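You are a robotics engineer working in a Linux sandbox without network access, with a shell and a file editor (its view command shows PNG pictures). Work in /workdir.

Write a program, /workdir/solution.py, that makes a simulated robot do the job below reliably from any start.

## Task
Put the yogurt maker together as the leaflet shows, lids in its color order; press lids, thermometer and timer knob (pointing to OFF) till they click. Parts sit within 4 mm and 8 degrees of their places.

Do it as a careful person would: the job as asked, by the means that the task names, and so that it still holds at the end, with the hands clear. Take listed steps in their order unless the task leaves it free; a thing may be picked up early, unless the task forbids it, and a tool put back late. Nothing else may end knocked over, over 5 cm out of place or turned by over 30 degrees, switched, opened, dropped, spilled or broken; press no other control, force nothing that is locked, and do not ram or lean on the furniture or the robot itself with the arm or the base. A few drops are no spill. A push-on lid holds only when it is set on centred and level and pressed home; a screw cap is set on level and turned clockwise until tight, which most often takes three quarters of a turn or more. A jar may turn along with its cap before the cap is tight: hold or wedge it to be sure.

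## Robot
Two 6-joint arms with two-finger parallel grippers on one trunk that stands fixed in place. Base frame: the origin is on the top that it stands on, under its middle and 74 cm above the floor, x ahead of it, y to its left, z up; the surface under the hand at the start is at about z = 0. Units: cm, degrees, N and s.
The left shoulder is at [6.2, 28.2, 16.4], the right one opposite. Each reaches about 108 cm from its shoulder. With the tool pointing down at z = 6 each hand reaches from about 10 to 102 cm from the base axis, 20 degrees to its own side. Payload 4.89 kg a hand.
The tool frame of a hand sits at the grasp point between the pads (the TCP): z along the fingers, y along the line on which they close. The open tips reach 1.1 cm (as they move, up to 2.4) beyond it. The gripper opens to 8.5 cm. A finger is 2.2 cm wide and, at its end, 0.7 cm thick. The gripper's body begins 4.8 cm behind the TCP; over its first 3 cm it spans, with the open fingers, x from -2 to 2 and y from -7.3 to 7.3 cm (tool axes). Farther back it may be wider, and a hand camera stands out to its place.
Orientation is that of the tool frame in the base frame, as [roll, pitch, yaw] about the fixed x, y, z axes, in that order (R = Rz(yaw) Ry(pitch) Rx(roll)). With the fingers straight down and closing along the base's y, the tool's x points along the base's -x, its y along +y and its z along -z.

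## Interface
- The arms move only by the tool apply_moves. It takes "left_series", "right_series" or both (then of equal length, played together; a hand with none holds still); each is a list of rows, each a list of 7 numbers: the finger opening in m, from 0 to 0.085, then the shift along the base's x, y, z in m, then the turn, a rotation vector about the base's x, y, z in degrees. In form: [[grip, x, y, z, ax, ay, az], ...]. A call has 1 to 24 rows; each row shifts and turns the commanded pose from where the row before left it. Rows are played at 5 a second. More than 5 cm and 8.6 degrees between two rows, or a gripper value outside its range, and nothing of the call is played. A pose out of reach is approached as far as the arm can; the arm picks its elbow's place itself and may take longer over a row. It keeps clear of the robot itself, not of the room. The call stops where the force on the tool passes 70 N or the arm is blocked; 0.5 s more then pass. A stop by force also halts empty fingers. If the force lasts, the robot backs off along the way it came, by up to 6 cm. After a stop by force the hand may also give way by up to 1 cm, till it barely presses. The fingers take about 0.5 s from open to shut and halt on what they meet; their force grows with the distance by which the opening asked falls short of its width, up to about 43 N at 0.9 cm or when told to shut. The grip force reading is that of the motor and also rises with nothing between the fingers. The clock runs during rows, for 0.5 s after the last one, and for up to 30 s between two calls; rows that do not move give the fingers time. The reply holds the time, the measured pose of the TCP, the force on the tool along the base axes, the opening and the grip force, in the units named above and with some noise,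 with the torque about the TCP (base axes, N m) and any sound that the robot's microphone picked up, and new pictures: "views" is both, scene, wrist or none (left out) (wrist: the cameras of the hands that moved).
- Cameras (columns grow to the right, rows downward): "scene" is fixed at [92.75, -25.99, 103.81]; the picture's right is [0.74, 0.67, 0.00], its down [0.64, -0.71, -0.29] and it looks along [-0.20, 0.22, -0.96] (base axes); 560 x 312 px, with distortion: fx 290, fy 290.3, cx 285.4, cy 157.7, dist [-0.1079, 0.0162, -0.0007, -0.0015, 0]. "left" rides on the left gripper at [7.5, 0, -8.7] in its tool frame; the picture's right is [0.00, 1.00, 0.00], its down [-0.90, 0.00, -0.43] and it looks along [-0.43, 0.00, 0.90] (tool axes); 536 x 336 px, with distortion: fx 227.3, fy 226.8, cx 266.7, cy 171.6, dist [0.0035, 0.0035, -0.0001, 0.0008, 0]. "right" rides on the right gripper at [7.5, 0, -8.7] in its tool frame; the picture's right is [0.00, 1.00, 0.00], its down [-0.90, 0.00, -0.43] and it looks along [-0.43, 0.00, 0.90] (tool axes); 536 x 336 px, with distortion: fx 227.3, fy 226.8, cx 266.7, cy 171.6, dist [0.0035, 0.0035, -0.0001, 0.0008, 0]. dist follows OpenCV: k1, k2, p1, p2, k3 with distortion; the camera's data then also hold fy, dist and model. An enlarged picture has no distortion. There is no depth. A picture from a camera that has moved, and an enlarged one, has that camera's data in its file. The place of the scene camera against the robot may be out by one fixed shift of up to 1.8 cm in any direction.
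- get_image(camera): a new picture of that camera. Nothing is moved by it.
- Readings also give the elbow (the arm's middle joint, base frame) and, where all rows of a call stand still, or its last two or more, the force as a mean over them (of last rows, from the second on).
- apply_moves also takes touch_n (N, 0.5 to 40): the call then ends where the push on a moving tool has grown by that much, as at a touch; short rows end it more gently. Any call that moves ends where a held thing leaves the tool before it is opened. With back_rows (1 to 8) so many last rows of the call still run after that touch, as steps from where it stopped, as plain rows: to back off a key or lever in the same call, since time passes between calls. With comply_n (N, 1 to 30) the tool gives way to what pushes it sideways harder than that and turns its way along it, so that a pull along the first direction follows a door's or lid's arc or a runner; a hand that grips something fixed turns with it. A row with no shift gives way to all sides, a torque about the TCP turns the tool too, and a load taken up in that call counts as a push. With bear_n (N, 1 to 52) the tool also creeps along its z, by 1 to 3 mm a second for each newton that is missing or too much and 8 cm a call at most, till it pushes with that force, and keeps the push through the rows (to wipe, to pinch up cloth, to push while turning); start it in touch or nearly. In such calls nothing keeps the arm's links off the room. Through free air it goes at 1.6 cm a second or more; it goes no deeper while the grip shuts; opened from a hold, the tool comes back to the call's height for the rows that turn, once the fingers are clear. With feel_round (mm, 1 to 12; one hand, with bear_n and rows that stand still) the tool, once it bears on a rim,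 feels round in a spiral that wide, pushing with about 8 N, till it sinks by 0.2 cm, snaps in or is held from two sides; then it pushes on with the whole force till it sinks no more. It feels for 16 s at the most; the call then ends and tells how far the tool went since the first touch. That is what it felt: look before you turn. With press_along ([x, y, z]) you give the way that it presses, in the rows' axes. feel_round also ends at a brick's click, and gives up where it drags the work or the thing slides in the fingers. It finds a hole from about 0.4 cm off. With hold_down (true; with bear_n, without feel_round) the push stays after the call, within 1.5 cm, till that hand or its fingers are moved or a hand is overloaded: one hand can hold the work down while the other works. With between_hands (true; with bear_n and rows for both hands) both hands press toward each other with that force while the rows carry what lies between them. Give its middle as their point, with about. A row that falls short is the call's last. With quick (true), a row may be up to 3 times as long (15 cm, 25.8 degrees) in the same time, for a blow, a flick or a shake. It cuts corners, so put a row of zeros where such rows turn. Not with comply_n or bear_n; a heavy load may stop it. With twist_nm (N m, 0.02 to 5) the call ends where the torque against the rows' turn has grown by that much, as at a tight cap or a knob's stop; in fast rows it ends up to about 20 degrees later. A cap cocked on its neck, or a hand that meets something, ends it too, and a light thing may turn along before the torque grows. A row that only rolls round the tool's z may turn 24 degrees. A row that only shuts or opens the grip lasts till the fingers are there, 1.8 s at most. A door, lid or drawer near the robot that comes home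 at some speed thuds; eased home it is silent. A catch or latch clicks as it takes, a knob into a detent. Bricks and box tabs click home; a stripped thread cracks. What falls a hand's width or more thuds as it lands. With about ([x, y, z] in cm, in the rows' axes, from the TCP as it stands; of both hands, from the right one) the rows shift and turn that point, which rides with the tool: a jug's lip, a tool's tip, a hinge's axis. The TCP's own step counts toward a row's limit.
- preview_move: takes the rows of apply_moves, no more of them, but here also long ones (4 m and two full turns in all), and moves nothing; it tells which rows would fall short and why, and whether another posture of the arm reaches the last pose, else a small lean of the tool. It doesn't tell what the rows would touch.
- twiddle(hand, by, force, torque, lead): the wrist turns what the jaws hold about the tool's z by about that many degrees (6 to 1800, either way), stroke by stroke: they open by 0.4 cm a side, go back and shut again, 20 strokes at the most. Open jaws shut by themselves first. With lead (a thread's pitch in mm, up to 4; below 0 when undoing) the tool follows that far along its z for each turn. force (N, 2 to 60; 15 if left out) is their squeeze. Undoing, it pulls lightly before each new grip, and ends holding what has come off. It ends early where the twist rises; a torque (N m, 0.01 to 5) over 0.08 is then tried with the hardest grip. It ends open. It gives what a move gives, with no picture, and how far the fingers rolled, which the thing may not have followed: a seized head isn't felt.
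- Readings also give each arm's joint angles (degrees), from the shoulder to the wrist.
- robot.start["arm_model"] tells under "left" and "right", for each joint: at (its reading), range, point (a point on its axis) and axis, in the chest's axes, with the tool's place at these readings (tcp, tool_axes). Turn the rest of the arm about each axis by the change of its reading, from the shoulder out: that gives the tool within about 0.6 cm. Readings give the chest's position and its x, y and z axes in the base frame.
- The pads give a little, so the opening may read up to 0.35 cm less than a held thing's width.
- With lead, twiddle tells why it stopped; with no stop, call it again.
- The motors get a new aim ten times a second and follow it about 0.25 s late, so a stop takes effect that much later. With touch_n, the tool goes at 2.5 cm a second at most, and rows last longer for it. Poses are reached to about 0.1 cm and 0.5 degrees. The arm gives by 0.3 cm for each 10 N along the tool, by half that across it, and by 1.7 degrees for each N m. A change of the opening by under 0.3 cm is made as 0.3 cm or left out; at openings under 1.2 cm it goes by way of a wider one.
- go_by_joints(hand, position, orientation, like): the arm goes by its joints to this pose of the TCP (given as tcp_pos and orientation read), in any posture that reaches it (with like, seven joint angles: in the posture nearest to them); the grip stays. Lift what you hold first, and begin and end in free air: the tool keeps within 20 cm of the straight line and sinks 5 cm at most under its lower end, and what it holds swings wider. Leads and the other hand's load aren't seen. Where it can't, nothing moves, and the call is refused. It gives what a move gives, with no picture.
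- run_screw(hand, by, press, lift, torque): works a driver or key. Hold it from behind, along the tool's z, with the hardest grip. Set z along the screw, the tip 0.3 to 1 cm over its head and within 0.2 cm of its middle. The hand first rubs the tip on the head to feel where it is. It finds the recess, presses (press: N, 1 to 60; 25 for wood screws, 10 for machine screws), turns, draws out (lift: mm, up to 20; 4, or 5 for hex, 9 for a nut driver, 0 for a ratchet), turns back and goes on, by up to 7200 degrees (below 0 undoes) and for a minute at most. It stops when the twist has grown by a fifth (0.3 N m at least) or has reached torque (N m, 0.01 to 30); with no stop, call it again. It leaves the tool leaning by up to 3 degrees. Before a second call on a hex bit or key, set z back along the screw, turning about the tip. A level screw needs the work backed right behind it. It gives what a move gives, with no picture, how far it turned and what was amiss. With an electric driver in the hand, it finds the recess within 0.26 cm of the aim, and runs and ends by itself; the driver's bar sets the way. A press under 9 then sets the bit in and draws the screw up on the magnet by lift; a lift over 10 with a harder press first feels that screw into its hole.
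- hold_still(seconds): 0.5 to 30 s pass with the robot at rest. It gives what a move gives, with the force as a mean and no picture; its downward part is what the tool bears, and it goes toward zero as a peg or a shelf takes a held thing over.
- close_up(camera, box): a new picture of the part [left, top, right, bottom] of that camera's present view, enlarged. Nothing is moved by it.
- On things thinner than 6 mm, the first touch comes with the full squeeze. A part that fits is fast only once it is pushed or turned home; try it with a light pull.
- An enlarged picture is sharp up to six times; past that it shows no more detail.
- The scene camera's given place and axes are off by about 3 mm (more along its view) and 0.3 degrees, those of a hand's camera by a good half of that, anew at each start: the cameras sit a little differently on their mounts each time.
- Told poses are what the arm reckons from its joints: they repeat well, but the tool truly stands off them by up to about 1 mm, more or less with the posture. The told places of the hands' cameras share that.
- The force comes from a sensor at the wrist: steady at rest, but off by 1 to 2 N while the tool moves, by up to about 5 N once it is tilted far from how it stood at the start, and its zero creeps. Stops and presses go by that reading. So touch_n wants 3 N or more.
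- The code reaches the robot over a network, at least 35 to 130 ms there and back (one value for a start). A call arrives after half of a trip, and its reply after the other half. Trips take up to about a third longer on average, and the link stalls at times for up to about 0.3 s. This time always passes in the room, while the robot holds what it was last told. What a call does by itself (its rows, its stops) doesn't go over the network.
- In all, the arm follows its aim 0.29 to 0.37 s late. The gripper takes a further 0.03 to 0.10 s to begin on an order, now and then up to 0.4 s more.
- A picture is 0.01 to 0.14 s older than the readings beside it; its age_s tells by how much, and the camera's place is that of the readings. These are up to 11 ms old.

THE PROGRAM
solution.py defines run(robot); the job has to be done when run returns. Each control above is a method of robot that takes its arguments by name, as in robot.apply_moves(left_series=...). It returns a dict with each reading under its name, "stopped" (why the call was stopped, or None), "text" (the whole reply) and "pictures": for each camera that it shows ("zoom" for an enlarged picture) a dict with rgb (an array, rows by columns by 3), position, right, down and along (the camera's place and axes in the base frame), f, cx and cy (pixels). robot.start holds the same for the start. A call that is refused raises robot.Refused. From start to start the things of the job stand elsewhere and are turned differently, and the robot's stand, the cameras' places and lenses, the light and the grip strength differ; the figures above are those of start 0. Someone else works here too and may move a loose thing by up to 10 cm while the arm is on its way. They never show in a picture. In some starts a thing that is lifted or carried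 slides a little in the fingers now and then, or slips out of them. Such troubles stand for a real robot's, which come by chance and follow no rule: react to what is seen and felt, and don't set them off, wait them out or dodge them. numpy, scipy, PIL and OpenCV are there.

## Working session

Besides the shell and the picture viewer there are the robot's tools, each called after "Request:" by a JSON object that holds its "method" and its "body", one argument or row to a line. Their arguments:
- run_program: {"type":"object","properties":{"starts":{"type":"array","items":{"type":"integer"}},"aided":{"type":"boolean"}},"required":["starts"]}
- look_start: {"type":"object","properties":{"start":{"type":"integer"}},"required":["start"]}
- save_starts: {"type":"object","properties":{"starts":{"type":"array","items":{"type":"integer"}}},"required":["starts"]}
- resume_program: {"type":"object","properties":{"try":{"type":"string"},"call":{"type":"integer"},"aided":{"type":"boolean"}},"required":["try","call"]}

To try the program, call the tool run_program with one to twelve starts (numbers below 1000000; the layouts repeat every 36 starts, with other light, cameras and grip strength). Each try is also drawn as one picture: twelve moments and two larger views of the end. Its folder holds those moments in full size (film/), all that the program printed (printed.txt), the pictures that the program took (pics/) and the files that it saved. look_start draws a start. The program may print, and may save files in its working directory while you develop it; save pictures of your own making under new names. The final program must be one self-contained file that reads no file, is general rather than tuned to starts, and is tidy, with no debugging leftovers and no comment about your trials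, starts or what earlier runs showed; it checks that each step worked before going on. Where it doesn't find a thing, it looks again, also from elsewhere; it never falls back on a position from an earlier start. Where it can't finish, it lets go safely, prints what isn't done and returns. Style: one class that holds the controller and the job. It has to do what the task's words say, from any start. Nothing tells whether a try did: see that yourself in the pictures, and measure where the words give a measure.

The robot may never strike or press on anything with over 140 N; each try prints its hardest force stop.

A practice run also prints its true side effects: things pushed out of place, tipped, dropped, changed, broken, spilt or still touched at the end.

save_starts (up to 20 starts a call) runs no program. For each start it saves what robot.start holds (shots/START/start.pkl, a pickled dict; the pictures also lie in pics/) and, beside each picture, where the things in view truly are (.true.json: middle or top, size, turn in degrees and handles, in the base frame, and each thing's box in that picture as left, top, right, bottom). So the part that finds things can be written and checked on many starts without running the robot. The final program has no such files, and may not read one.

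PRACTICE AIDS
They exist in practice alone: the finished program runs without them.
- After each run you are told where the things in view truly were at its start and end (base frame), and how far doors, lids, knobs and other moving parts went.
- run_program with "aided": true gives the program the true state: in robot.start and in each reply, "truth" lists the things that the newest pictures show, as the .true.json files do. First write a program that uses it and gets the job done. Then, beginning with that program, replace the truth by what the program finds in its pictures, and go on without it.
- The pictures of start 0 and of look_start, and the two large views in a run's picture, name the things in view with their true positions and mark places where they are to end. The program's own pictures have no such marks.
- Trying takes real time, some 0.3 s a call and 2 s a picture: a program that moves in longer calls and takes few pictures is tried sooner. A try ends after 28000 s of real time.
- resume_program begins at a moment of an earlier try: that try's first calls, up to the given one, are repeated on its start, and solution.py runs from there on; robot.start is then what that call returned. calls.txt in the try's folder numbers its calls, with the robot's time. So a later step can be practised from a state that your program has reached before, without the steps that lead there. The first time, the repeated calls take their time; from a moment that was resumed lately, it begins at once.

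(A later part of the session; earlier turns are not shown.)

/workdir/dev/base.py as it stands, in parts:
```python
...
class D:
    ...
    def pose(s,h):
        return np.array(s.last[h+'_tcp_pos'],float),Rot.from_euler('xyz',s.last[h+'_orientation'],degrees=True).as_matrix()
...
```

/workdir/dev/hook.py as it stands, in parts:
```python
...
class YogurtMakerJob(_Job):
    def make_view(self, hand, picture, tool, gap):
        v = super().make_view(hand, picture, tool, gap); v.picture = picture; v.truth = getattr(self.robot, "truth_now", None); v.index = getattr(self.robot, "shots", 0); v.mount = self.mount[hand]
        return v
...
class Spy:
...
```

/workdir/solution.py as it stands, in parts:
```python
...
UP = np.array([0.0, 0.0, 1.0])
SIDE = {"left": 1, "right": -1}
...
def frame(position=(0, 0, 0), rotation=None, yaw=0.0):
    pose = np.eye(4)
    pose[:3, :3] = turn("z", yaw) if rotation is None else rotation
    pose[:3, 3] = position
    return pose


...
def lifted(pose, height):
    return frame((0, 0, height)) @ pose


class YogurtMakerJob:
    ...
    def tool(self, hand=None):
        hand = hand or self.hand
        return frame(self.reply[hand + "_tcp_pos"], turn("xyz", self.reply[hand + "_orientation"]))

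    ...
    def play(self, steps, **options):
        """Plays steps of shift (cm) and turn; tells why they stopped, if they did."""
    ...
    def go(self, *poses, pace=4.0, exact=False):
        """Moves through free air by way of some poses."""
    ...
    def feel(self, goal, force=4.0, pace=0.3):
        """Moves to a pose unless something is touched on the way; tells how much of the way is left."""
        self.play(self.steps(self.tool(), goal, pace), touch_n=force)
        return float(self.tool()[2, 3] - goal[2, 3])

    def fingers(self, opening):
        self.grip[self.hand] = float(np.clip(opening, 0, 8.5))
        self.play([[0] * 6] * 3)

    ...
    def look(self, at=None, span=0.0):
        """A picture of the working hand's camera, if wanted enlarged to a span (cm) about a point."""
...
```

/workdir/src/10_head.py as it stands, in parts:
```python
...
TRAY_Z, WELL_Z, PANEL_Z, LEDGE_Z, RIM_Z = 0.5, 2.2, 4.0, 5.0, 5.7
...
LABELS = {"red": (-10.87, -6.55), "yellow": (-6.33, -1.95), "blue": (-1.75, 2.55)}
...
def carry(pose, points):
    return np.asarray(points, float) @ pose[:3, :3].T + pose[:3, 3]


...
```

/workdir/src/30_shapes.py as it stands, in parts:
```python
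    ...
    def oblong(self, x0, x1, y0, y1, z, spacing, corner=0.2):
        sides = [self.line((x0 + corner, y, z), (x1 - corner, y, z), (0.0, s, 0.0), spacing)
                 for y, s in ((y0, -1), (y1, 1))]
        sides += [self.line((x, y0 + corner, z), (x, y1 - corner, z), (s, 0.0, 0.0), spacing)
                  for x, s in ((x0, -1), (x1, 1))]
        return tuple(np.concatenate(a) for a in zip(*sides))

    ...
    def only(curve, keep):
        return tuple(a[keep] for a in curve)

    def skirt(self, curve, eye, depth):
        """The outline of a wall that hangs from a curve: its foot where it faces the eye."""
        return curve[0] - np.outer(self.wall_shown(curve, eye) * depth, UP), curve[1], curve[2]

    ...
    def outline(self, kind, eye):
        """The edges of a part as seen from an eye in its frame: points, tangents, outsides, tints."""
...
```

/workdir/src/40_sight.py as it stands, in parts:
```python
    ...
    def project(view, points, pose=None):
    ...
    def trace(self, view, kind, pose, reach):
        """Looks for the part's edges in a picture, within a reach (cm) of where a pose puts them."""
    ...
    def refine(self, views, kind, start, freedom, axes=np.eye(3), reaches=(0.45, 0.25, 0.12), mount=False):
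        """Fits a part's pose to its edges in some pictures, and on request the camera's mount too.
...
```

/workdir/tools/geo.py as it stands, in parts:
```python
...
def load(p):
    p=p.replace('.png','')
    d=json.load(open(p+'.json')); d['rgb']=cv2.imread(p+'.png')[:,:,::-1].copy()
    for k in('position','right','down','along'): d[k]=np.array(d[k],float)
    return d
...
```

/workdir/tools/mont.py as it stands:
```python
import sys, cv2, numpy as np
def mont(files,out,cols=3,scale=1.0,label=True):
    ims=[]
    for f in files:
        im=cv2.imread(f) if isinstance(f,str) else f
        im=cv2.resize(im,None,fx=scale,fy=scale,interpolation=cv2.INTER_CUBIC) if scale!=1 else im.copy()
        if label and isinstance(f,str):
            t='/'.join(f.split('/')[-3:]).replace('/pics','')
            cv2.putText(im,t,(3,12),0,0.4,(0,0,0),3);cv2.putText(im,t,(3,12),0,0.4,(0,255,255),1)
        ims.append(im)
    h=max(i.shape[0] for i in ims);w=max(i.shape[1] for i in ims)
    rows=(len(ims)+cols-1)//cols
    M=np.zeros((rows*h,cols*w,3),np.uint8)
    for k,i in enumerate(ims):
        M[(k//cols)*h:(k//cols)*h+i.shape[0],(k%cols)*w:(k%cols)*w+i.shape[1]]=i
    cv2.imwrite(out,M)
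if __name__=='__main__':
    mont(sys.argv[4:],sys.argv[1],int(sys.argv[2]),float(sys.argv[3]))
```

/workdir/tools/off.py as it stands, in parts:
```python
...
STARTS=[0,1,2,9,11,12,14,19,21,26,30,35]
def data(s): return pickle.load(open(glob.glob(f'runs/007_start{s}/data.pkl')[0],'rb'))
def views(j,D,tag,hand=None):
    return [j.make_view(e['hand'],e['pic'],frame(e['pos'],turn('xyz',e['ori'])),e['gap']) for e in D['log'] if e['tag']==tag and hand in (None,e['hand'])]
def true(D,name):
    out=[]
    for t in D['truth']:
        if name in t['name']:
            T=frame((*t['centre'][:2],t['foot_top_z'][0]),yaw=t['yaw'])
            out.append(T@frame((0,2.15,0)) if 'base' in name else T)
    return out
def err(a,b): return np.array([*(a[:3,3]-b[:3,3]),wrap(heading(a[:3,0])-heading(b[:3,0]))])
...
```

View /workdir/v/a.png

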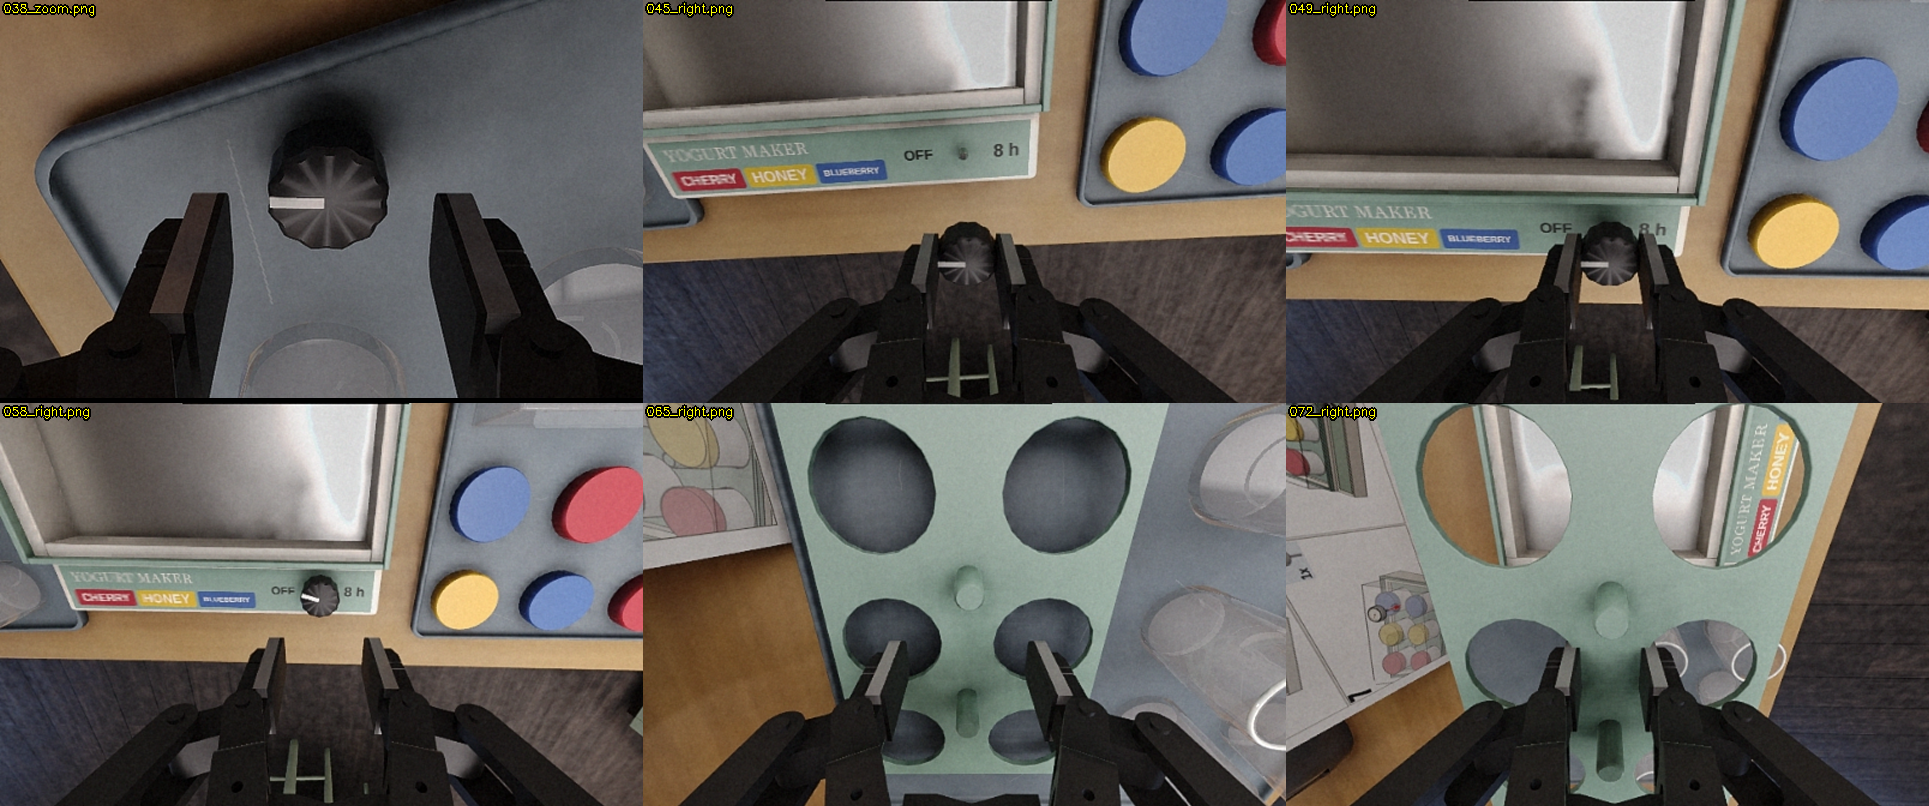

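```bash
cd /workdir && sed -n 28,60p runs/008_start3/calls.txt | cut -c1-150; cat > dev/x0.py <<'E'


def bare(robot, hand, grip):
    j = YogurtMakerJob.__new__(YogurtMakerJob)
    j.robot, j.reply, j.hand = Spy(robot), robot.start, hand
    j.grip = {"left": 8.5, "right": 8.5}; j.grip[hand] = grip
    j.mount = {h: np.eye(4) for h in SIDE}; j.loose, j.fitted = [], []
    j.lens = {hand: j.make_view(hand, robot.get_image(camera=hand)["pictures"][hand], j.tool(), 8.5)}
    return j
def brief(j, tag=""):
    r, h = j.reply, j.hand
    extra = [l for l in r["text"].split("\n") if not l.startswith(("left_", "right_", "chest", "time_s", "right joints", "left joints", "stops so far"))]
    print(tag, r["time_s"], r[h + "_tcp_pos"], r[h + "_orientation"], "F", r[h + "_wrist_force"], "T", r[h + "_ft_torque"], "gap", r[h + "_finger_gap"], extra)
E
cat > x.sh <<'E'
#!/bin/bash
cd /workdir; cat src/*.py dev/hook.py dev/x0.py $1 > solution.py
E
chmod +x x.sh; cat > dev/x1.py <<'E'
def run(robot):
    j = bare(robot, "right", 1.7)
    T = j.tool()
    j.go(lifted(T, 2) @ frame((-5, 0, 0)))
    robot.close_up(camera="right", box=[220, 60, 340, 160])
    j.go(T, exact=True)
    j.feel(lifted(T, -2)); brief(j, "touch")
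    j.play([[0] * 6] * 3, bear_n=10, feel_round=3); brief(j, "feel")
    for f in (15, 20, 25, 30, 35, 40):
        j.play([[0] * 6] * 5, bear_n=f); brief(j, f)
    j.fingers(4)
    j.go(lifted(j.tool(), 4)); j.look(j.tool()[:3, 3] - 6 * UP, 8)
E
./x.sh dev/x1.py
```

```text
28 56.4 s apply_moves
29 57.6 s apply_moves
30 57.8 s close_up
31 60.2 s apply_moves
32 61.9 s apply_moves
33 63.2 s apply_moves
34 68.7 s apply_moves
35 68.8 s get_image
36 70.5 s apply_moves
37 71.7 s apply_moves
38 73.0 s apply_moves
39 73.1 s get_image
40 74.8 s apply_moves
41 77.2 s apply_moves
42 79.6 s apply_moves
43 81.6 s apply_moves
44 83.4 s apply_moves
45 84.8 s apply_moves
46 84.9 s get_image
47 89.3 s apply_moves
48 89.5 s close_up
49 91.3 s apply_moves
50 92.5 s apply_moves
51 93.8 s apply_moves
52 93.9 s get_image
53 96.3 s apply_moves
54 97.9 s apply_moves
55 99.3 s apply_moves
56 102.8 s apply_moves
57 102.9 s get_image
```

Request:
{"method": "resume_program", "body": {
  "try": "008_start3",
  "call": 38,
  "aided": true
}}

```text
start 3: the program ran to its end; ended at 99 s after 17 calls; force stops 2, the hardest at 70 N; side effects: none; picture: runs/009_start3/film.png
truly, at the start (base frame, cm): yogurt maker base middle [49.6, -7.0, 2.9], turned 90.0 degrees; jar rack middle [39.6, -34.7, 2.8], turned 93.0 degrees; yogurt jar middle [60.3, -41.5, 3.9], turned 93.0 degrees; yogurt jar middle [52.5, -41.9, 3.9], turned 93.0 degrees; yogurt jar middle [60.0, -33.7, 3.9], turned 93.0 degrees; yogurt jar middle [52.1, -34.0, 3.9], turned 93.0 degrees; yogurt jar middle [59.6, -25.8, 3.9], turned 93.0 degrees; yogurt jar middle [51.7, -26.1, 3.9], turned 93.0 degrees; clear cover middle [39.0, 21.9, 4.4], turned 91.0 degrees; red jar lid middle [51.9, 21.0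, 1.1], turned 91.0 degrees; red jar lid middle [59.6, 29.1, 1.1], turned 91.0 degrees; yellow jar lid middle [59.8, 13.1, 1.1], turned 91.0 degrees; yellow jar lid middle [51.8, 29.0, 1.1], turned 91.0 degrees; blue jar lid middle [59.7, 21.1, 1.1], turned 91.0 degrees; blue jar lid middle [52.0, 13.0, 1.1], turned 91.0 degrees; dial thermometer middle [56.9, 35.9, 3.4], turned 91.0 degrees
truly, at the end (base frame, cm): yogurt maker base middle [49.4, -7.1, 2.9], turned 91.0 degrees; jar rack middle [39.6, -34.6, 2.8], turned 92.0 degrees; yogurt jar middle [60.3, -41.6, 3.9], turned 92.0 degrees; yogurt jar middle [52.4, -41.9, 3.9], turned 92.0 degrees; yogurt jar middle [59.9, -33.7, 3.9], turned 92.0 degrees; yogurt jar middle [52.1, -34.0, 3.9], turned 92.0 degrees; yogurt jar middle [59.6, -25.8, 3.9], turned 92.0 degrees; yogurt jar middle [51.7, -26.1, 3.9], turned 92.0 degrees; clear cover middle [39.0, 21.9, 4.4], turned 91.0 degrees; red jar lid middle [51.9, 21.0, 1.1], turned 91.0 degrees; red jar lid middle [59.6, 29.1, 1.1], turned 91.0 degrees; yellow jar lid middle [59.8, 13.1, 1.1], turned 91.0 degrees; yellow jar lid middle [51.8, 29.0, 1.1], turned 91.0 degrees; blue jar lid middle [59.7, 21.1, 1.1], turned 91.0 degrees; blue jar lid middle [52.0, 13.0, 1.1], turned 91.0 degrees; dial thermometer middle [56.9, 35.9, 3.4], turned 91.0 degrees
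touch 80.1 [58.12, 0.63, 7.76] [179.8, 0.5, -178.6] F [0.0, 0.0, 1.1] T [0.01, -0.01, 0.0] gap 2.81 ["stopped in row 5 (right hand): the force on the tool changed by as much as was asked; the commanded pose now lies on the row's line, as far along as the tool got"]
  STOP 85.1 stopped in row 3 (right hand): it sank and bears again, or is held from two sides; the commanded pose is now the measured one
feel 85.1 [58.22, 0.41, 7.03] [179.7, 0.7, -178.6] F [-0.6, 0.4, 1.7] T [-0.04, -0.04, 0.01] gap 2.81 ['the right tool went since the first touch: [0.09, -0.24, -0.73]', 'stopped in row 3 (right hand): it sank and bears again, or is held from two sides; the commanded pose is now the measured one']
15 86.9 [58.23, 0.44, 7.01] [179.7, 0.8, -178.5] F [-3.5, -1.6, 13.7] T [-0.04, 0.09, 0.02] gap 2.81 []
20 88.7 [58.23, 0.45, 7.0] [179.7, 0.8, -178.5] F [-5.5, -3.3, 20.2] T [-0.01, 0.11, 0.02] gap 2.81 []
25 90.6 [58.23, 0.45, 7.0] [179.7, 0.9, -178.5] F [-6.8, -3.4, 24.7] T [-0.12, 0.13, 0.01] gap 2.81 []
  HEARD 92.4 ['heard: snap']
30 92.4 [58.21, 0.41, 6.75] [179.8, 0.9, -178.5] F [-6.9, -4.5, 28.3] T [-0.08, 0.16, 0.04] gap 2.81 ['heard: snap']
  STOP 94.3 stopped in row 5 (right hand): the force on the tool passed its limit at 70 N (the readings are from after the stop); the commanded pose is now the measured one
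35 94.3 [58.18, 0.42, 6.49] [179.9, 0.5, -178.5] F [-2.7, -1.9, 2.7] T [-0.03, 0.13, 0.04] gap 2.81 ['stopped in row 5 (right hand): the force on the tool passed its limit at 70 N (the readings are from after the stop); the commanded pose is now the measured one']
  STOP 95.6 stopped in row 4 (right hand): the force on the tool passed its limit at 70 N (the readings are from after the stop); the commanded pose is now the measured one
40 95.6 [58.15, 0.4, 6.49] [-180.0, 0.4, -178.5] F [-0.6, -0.6, 1.2] T [0.09, -0.01, 0.01] gap 2.81 ['stopped in row 4 (right hand): the force on the tool passed its limit at 70 N (the readings are from after the stop); the commanded pose is now the measured one']
```

```bash
cd /workdir/runs/009_start3/pics && ls && python3 ../../../tools/mont.py ../../../v/a.png 2 1.4 *zoom.png
```

```text
050_right.json
050_right.png
053_zoom.json
053_zoom.png
071_zoom.json
071_zoom.png
```

View /workdir/v/a.png

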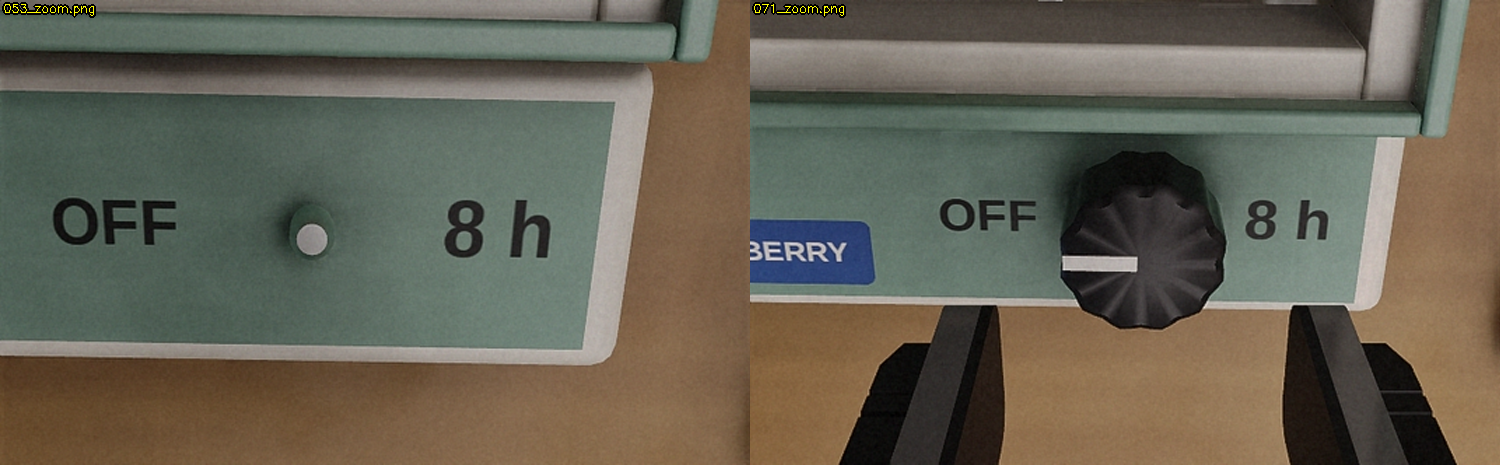

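```bash
cd /workdir
cat > /tmp/a.py <<'E'
exec(open('tools/off.py').read())
CAL=pickle.load(open('v/cal.pkl','rb'))
from collections import defaultdict
R=defaultdict(list); ims=[]
for s in STARTS:
    D=data(s); j=J(); j.mount=CAL[s]; tb=true(D,'base')[0]
    for h in ('left','right'):
        vs=views(j,D,'cal',h)
        r=j.refine(vs,'base',tb,(1,1,0,0,0,3),reaches=(0.5,0.3,0.15,0.1))
        for v in vs:
            eye=carry(np.linalg.inv(r.pose),v.pose[:3,3]); P,T,O,tint=j.outline('base',eye); t=j.trace(v,'base',r.pose,0.25)
            q=j.project(v,carry(r.pose,P)); q2=j.project(v,carry(r.pose,P+0.01*O)); sc=np.sum((q2-q)*t.across,1)/0.01
            for p,o,c,tr,off,k in zip(P,O,tint,t.trust,t.offset,sc):
                ang=np.degrees(np.arctan2((eye-p)@o,eye[2]-p[2]))
                if tr>0.5: R[(c,tuple(o[:2].astype(int)),round(float(p@np.abs(o)),2),round(p[2],1),int(ang//12)*12 if c=='green' else 0)].append(off/k)
for k in sorted(R):
    if len(R[k])>40: print(k[0],*k[1],*k[2:],len(R[k]),f'{np.median(R[k]):.3f} {np.std(R[k]):.3f}')
E
python3 /tmp/a.py
```

```text
blue -1 0 -1.75 4.0 0 144 0.170 0.021
blue 0 -1 -12.3 4.0 0 648 -0.016 0.068
blue 0 1 -10.98 4.0 0 648 0.046 0.029
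blue 1 0 2.55 4.0 0 144 0.002 0.016
dark -1 0 -11.4 4.0 0 117 -0.052 0.068
dark 0 -1 -12.5 4.0 0 1809 -0.093 0.081
dark 0 1 -9.1 4.0 0 1330 -0.023 0.018
dark 1 0 11.4 4.0 0 123 0.016 0.042
green -1 0 -12.0 5.7 -48 414 -0.002 0.056
green -1 0 -12.0 5.7 -36 537 -0.008 0.028
green -1 0 -12.0 5.7 -24 99 0.013 0.013
green -1 0 -12.0 5.7 -12 296 0.013 0.016
green -1 0 11.6 5.0 0 372 -0.050 0.024
green -1 0 11.6 5.0 12 90 -0.092 0.032
green -1 0 11.6 5.0 24 378 -0.099 0.040
green -1 0 11.6 5.0 36 432 -0.115 0.059
green 0 -1 -8.5 5.7 -36 150 0.072 0.068
green 0 -1 -8.5 5.7 -24 45 -0.023 0.023
green 0 -1 -8.5 5.7 -12 1262 0.003 0.025
green 0 -1 8.1 5.0 0 643 0.009 0.021
green 0 -1 8.1 5.0 24 1296 -0.037 0.030
green 0 1 -8.1 5.0 0 1241 -0.075 0.028
green 0 1 -8.1 5.0 24 647 -0.147 0.048
green 0 1 -8.1 5.7 -12 54 -0.017 0.026
green 0 1 8.5 5.7 -36 1434 -0.051 0.025
green 0 1 8.5 5.7 -12 706 -0.019 0.021
green 1 0 -11.6 5.0 0 401 -0.046 0.022
green 1 0 -11.6 5.0 12 54 -0.061 0.016
green 1 0 -11.6 5.0 24 414 -0.061 0.033
green 1 0 -11.6 5.0 36 396 -0.075 0.036
green 1 0 12.0 5.7 -48 470 0.009 0.063
green 1 0 12.0 5.7 -36 481 0.012 0.021
green 1 0 12.0 5.7 -24 93 0.012 0.021
green 1 0 12.0 5.7 -12 330 0.007 0.014
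red -1 0 -10.87 4.0 0 68 0.074 0.028
red 0 -1 -12.3 4.0 0 583 -0.031 0.027
red 0 1 -10.98 4.0 0 613 0.042 0.027
red 1 0 -6.55 4.0 0 144 -0.073 0.022
yellow -1 0 -6.33 4.0 0 144 0.035 0.021
yellow 0 -1 -12.3 4.0 0 648 -0.018 0.025
yellow 0 1 -10.98 4.0 0 648 0.064 0.031
yellow 1 0 -1.95 4.0 0 144 0.029 0.022
```

```bash
cd /workdir && cat > tools/tune_base.py <<'E'
exec(open('tools/off.py').read())
CAL=pickle.load(open('v/cal.pkl','rb'))
P0=dict(ox=12,oy=8.5,ix=11.63,iy=8.13,zi=5.12,zo=5.0,lt=-10.93,rl=-10.94,br=2.55,sb=-9.12,sf=-12.42,sl=-11.4,sr=11.4,zp=4.0,zt=5.7)
class K(J):
    def outline(self,kind,eye):
        p=self.p; zp=p['zp']
        inner=self.oblong(-p['ix'],p['ix'],-p['iy'],p['iy'],p['zt'],0.8,0.8)
        curves=[(self.skirt(self.oblong(-p['ox'],p['ox'],-p['oy'],p['oy'],p['zt'],0.8,0.4,) ,eye,p['zt']-p['zo']),'green'),(self.skirt((inner[0],inner[1],-inner[2]),eye,p['zt']-p['zi']),'green')]
        hidden=-8.5-max(0.0,eye[1]+8.5)*(RIM_Z-PANEL_Z)/(eye[2]-RIM_Z)-0.2
        L=self.line
        panel=[(L((a+.3,p['lt'],zp),(b-.3,p['lt'],zp),(0,1.,0),0.45),c) for c,(a,b) in LABELS.items()]
        panel+=[(L((p['rl'],-12.1,zp),(p['rl'],-11.2,zp),(-1.,0,0),0.3),'red'),(L((p['br'],-12.1,zp),(p['br'],-11.2,zp),(1.,0,0),0.3),'blue')]
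        panel+=[(L((-11,p['sb'],zp),(11,p['sb'],zp),(0,1.,0),0.8),'dark'),(L((3,p['sf'],zp),(11,p['sf'],zp),(0,-1.,0),0.5),'dark'),
                (L((p['sl'],-10.8,zp),(p['sl'],-9.3,zp),(-1.,0,0),0.4),'dark'),(L((p['sr'],-12.2,zp),(p['sr'],-9.3,zp),(1.,0,0),0.4),'dark')]
        self.keep=getattr(self,'keep',None)
        curves+=[(self.only(c,np.full(len(c[0]),True) if self.keep else c[0][:,1]<hidden),t) for c,t in panel]
        a,b,c_=(np.concatenate([c[k] for c,_ in curves]) for k in range(3))
        return a,b,c_,np.concatenate([np.full(len(c[0]),t,object) for c,t in curves])
j=K(); j.p=dict(P0); S=[]
for s in STARTS:
    D=data(s); j.mount=CAL[s]
    for h in ('left','right'): S.append([views(j,D,'cal',h)+views(j,D,'survey',h),true(D,'base')[0],true(D,'base')[0],CAL[s][h]])
names=[k for k in P0 if k not in('zt',)]
def dT(x): return frame(x[:3],Rotation.from_rotvec(x[3:],degrees=True).as_matrix())
for it in range(5):
    A=[];b=[]; N=len(names)
    H=np.zeros((N,N)); g=np.zeros(N); E=[]
    for rec in S:
        vs,T,tb,M=rec
        r=j.refine(vs,'base',T,(1,1,0,0,0,3),reaches=(0.5,0.3,0.15,0.1),mount=True); rec[1]=T=r.pose; M=rec[3]=r.mount
        E.append([*err(T,tb)[[0,1,3]],*M[:3,3],*Rotation.from_matrix(M[:3,:3]).as_rotvec(degrees=True),r.match])
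        rows=[];res=[]
        for v in vs:
            t=j.trace(v,'base',T,0.15); eye=carry(np.linalg.inv(T),v.pose[:3,3])
            def f(T_,M_,pts): return np.sum((j.project(v,carry(T_,pts),v.told@M_)-t.found)*t.across,1)
            e=f(T,M,t.points); w=t.trust/np.sqrt(1+(e/0.35)**2); Jc=[]
            for k in names:
                j.p[k]+=1e-4; pts=j.outline('base',eye)[0]; j.p[k]-=1e-4
                Jc.append((f(T,M,pts)-e)/1e-4 if len(pts)==len(e) else 0*e)
            for k in (0,1,5): Jc.append((f(T@dT(np.eye(6)[k]*1e-3),M,t.points)-e)/1e-3)
            for k in range(6): Jc.append((f(T,M@dT(np.eye(6)[k]*1e-3),t.points)-e)/1e-3)
            Jc=np.array(Jc).T; Jc[np.abs(Jc)>200]=0
            rows.append(Jc*w[:,None]); res.append(e*w)
        pr=np.zeros((6,N+9)); pr[:,N+3:]=np.eye(6)*0.3/0.17; rows.append(pr); res.append(np.array([*M[:3,3],*Rotation.from_matrix(M[:3,:3]).as_rotvec(degrees=True)])*0.3/0.17)
        Jm=np.concatenate(rows); e=np.concatenate(res); B=Jm[:,N:]; Q=Jm[:,:N]-B@np.linalg.lstsq(B,Jm[:,:N],rcond=None)[0]
        H+=Q.T@Q; g+=Q.T@e
    d=-np.linalg.solve(H+np.eye(N)*5,g)
    for k,x in zip(names,d): j.p[k]+=x
    E=np.array(E); print({k:round(v,3) for k,v in j.p.items()}); print(' mean',E.mean(0),'std',E.std(0))
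print(np.std(E[0::2,:3]-E[1::2,:3],0))
E
python3 tools/tune_base.py
```

```text
{'ox': np.float64(11.994), 'oy': np.float64(8.485), 'ix': np.float64(11.606), 'iy': np.float64(8.108), 'zi': np.float64(5.144), 'zo': np.float64(5.015), 'lt': np.float64(-10.899), 'rl': np.float64(-10.979), 'br': np.float64(2.532), 'sb': np.float64(-9.093), 'sf': np.float64(-12.415), 'sl': np.float64(-11.4), 'sr': np.float64(11.396), 'zp': np.float64(3.973), 'zt': 5.7}
 mean [ 0.01  0.   -0.16  0.02  0.04 -0.11 -0.09  0.05  0.05  0.89] std [0.07 0.06 0.28 0.14 0.12 0.21 0.11 0.13 0.16 0.09]
{'ox': np.float64(11.986), 'oy': np.float64(8.477), 'ix': np.float64(11.593), 'iy': np.float64(8.097), 'zi': np.float64(5.153), 'zo': np.float64(5.006), 'lt': np.float64(-10.887), 'rl': np.float64(-10.991), 'br': np.float64(2.526), 'sb': np.float64(-9.082), 'sf': np.float64(-12.409), 'sl': np.float64(-11.398), 'sr': np.float64(11.393), 'zp': np.float64(3.959), 'zt': 5.7}
 mean [ 0.02  0.   -0.13  0.02  0.04 -0.07 -0.08  0.04  0.04  0.89] std [0.06 0.06 0.29 0.13 0.12 0.2  0.1  0.12 0.14 0.1 ]
{'ox': np.float64(11.98), 'oy': np.float64(8.472), 'ix': np.float64(11.586), 'iy': np.float64(8.09), 'zi': np.float64(5.157), 'zo': np.float64(4.994), 'lt': np.float64(-10.881), 'rl': np.float64(-10.995), 'br': np.float64(2.523), 'sb': np.float64(-9.077), 'sf': np.float64(-12.404), 'sl': np.float64(-11.396), 'sr': np.float64(11.391), 'zp': np.float64(3.951), 'zt': 5.7}
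 mean [ 0.02  0.   -0.12  0.02  0.04 -0.04 -0.07  0.04  0.04  0.9 ] std [0.06 0.06 0.29 0.13 0.12 0.2  0.1  0.11 0.14 0.1 ]
{'ox': np.float64(11.975), 'oy': np.float64(8.468), 'ix': np.float64(11.58), 'iy': np.float64(8.085), 'zi': np.float64(5.159), 'zo': np.float64(4.982), 'lt': np.float64(-10.876), 'rl': np.float64(-10.995), 'br': np.float64(2.521), 'sb': np.float64(-9.073), 'sf': np.float64(-12.4), 'sl': np.float64(-11.393), 'sr': np.float64(11.39), 'zp': np.float64(3.946), 'zt': 5.7}
 mean [ 0.02  0.   -0.11  0.02  0.03 -0.03 -0.08  0.04  0.03  0.9 ] std [0.06 0.06 0.31 0.13 0.12 0.2  0.11 0.12 0.13 0.1 ]
{'ox': np.float64(11.97), 'oy': np.float64(8.465), 'ix': np.float64(11.575), 'iy': np.float64(8.081), 'zi': np.float64(5.16), 'zo': np.float64(4.97), 'lt': np.float64(-10.873), 'rl': np.float64(-10.994), 'br': np.float64(2.52), 'sb': np.float64(-9.07), 'sf': np.float64(-12.396), 'sl': np.float64(-11.391), 'sr': np.float64(11.388), 'zp': np.float64(3.942), 'zt': 5.7}
 mean [ 0.02  0.   -0.09  0.02  0.03 -0.02 -0.08  0.05  0.02  0.9 ] std [0.06 0.06 0.3  0.13 0.12 0.2  0.11 0.12 0.13 0.1 ]
[0.07 0.06 0.11]
```

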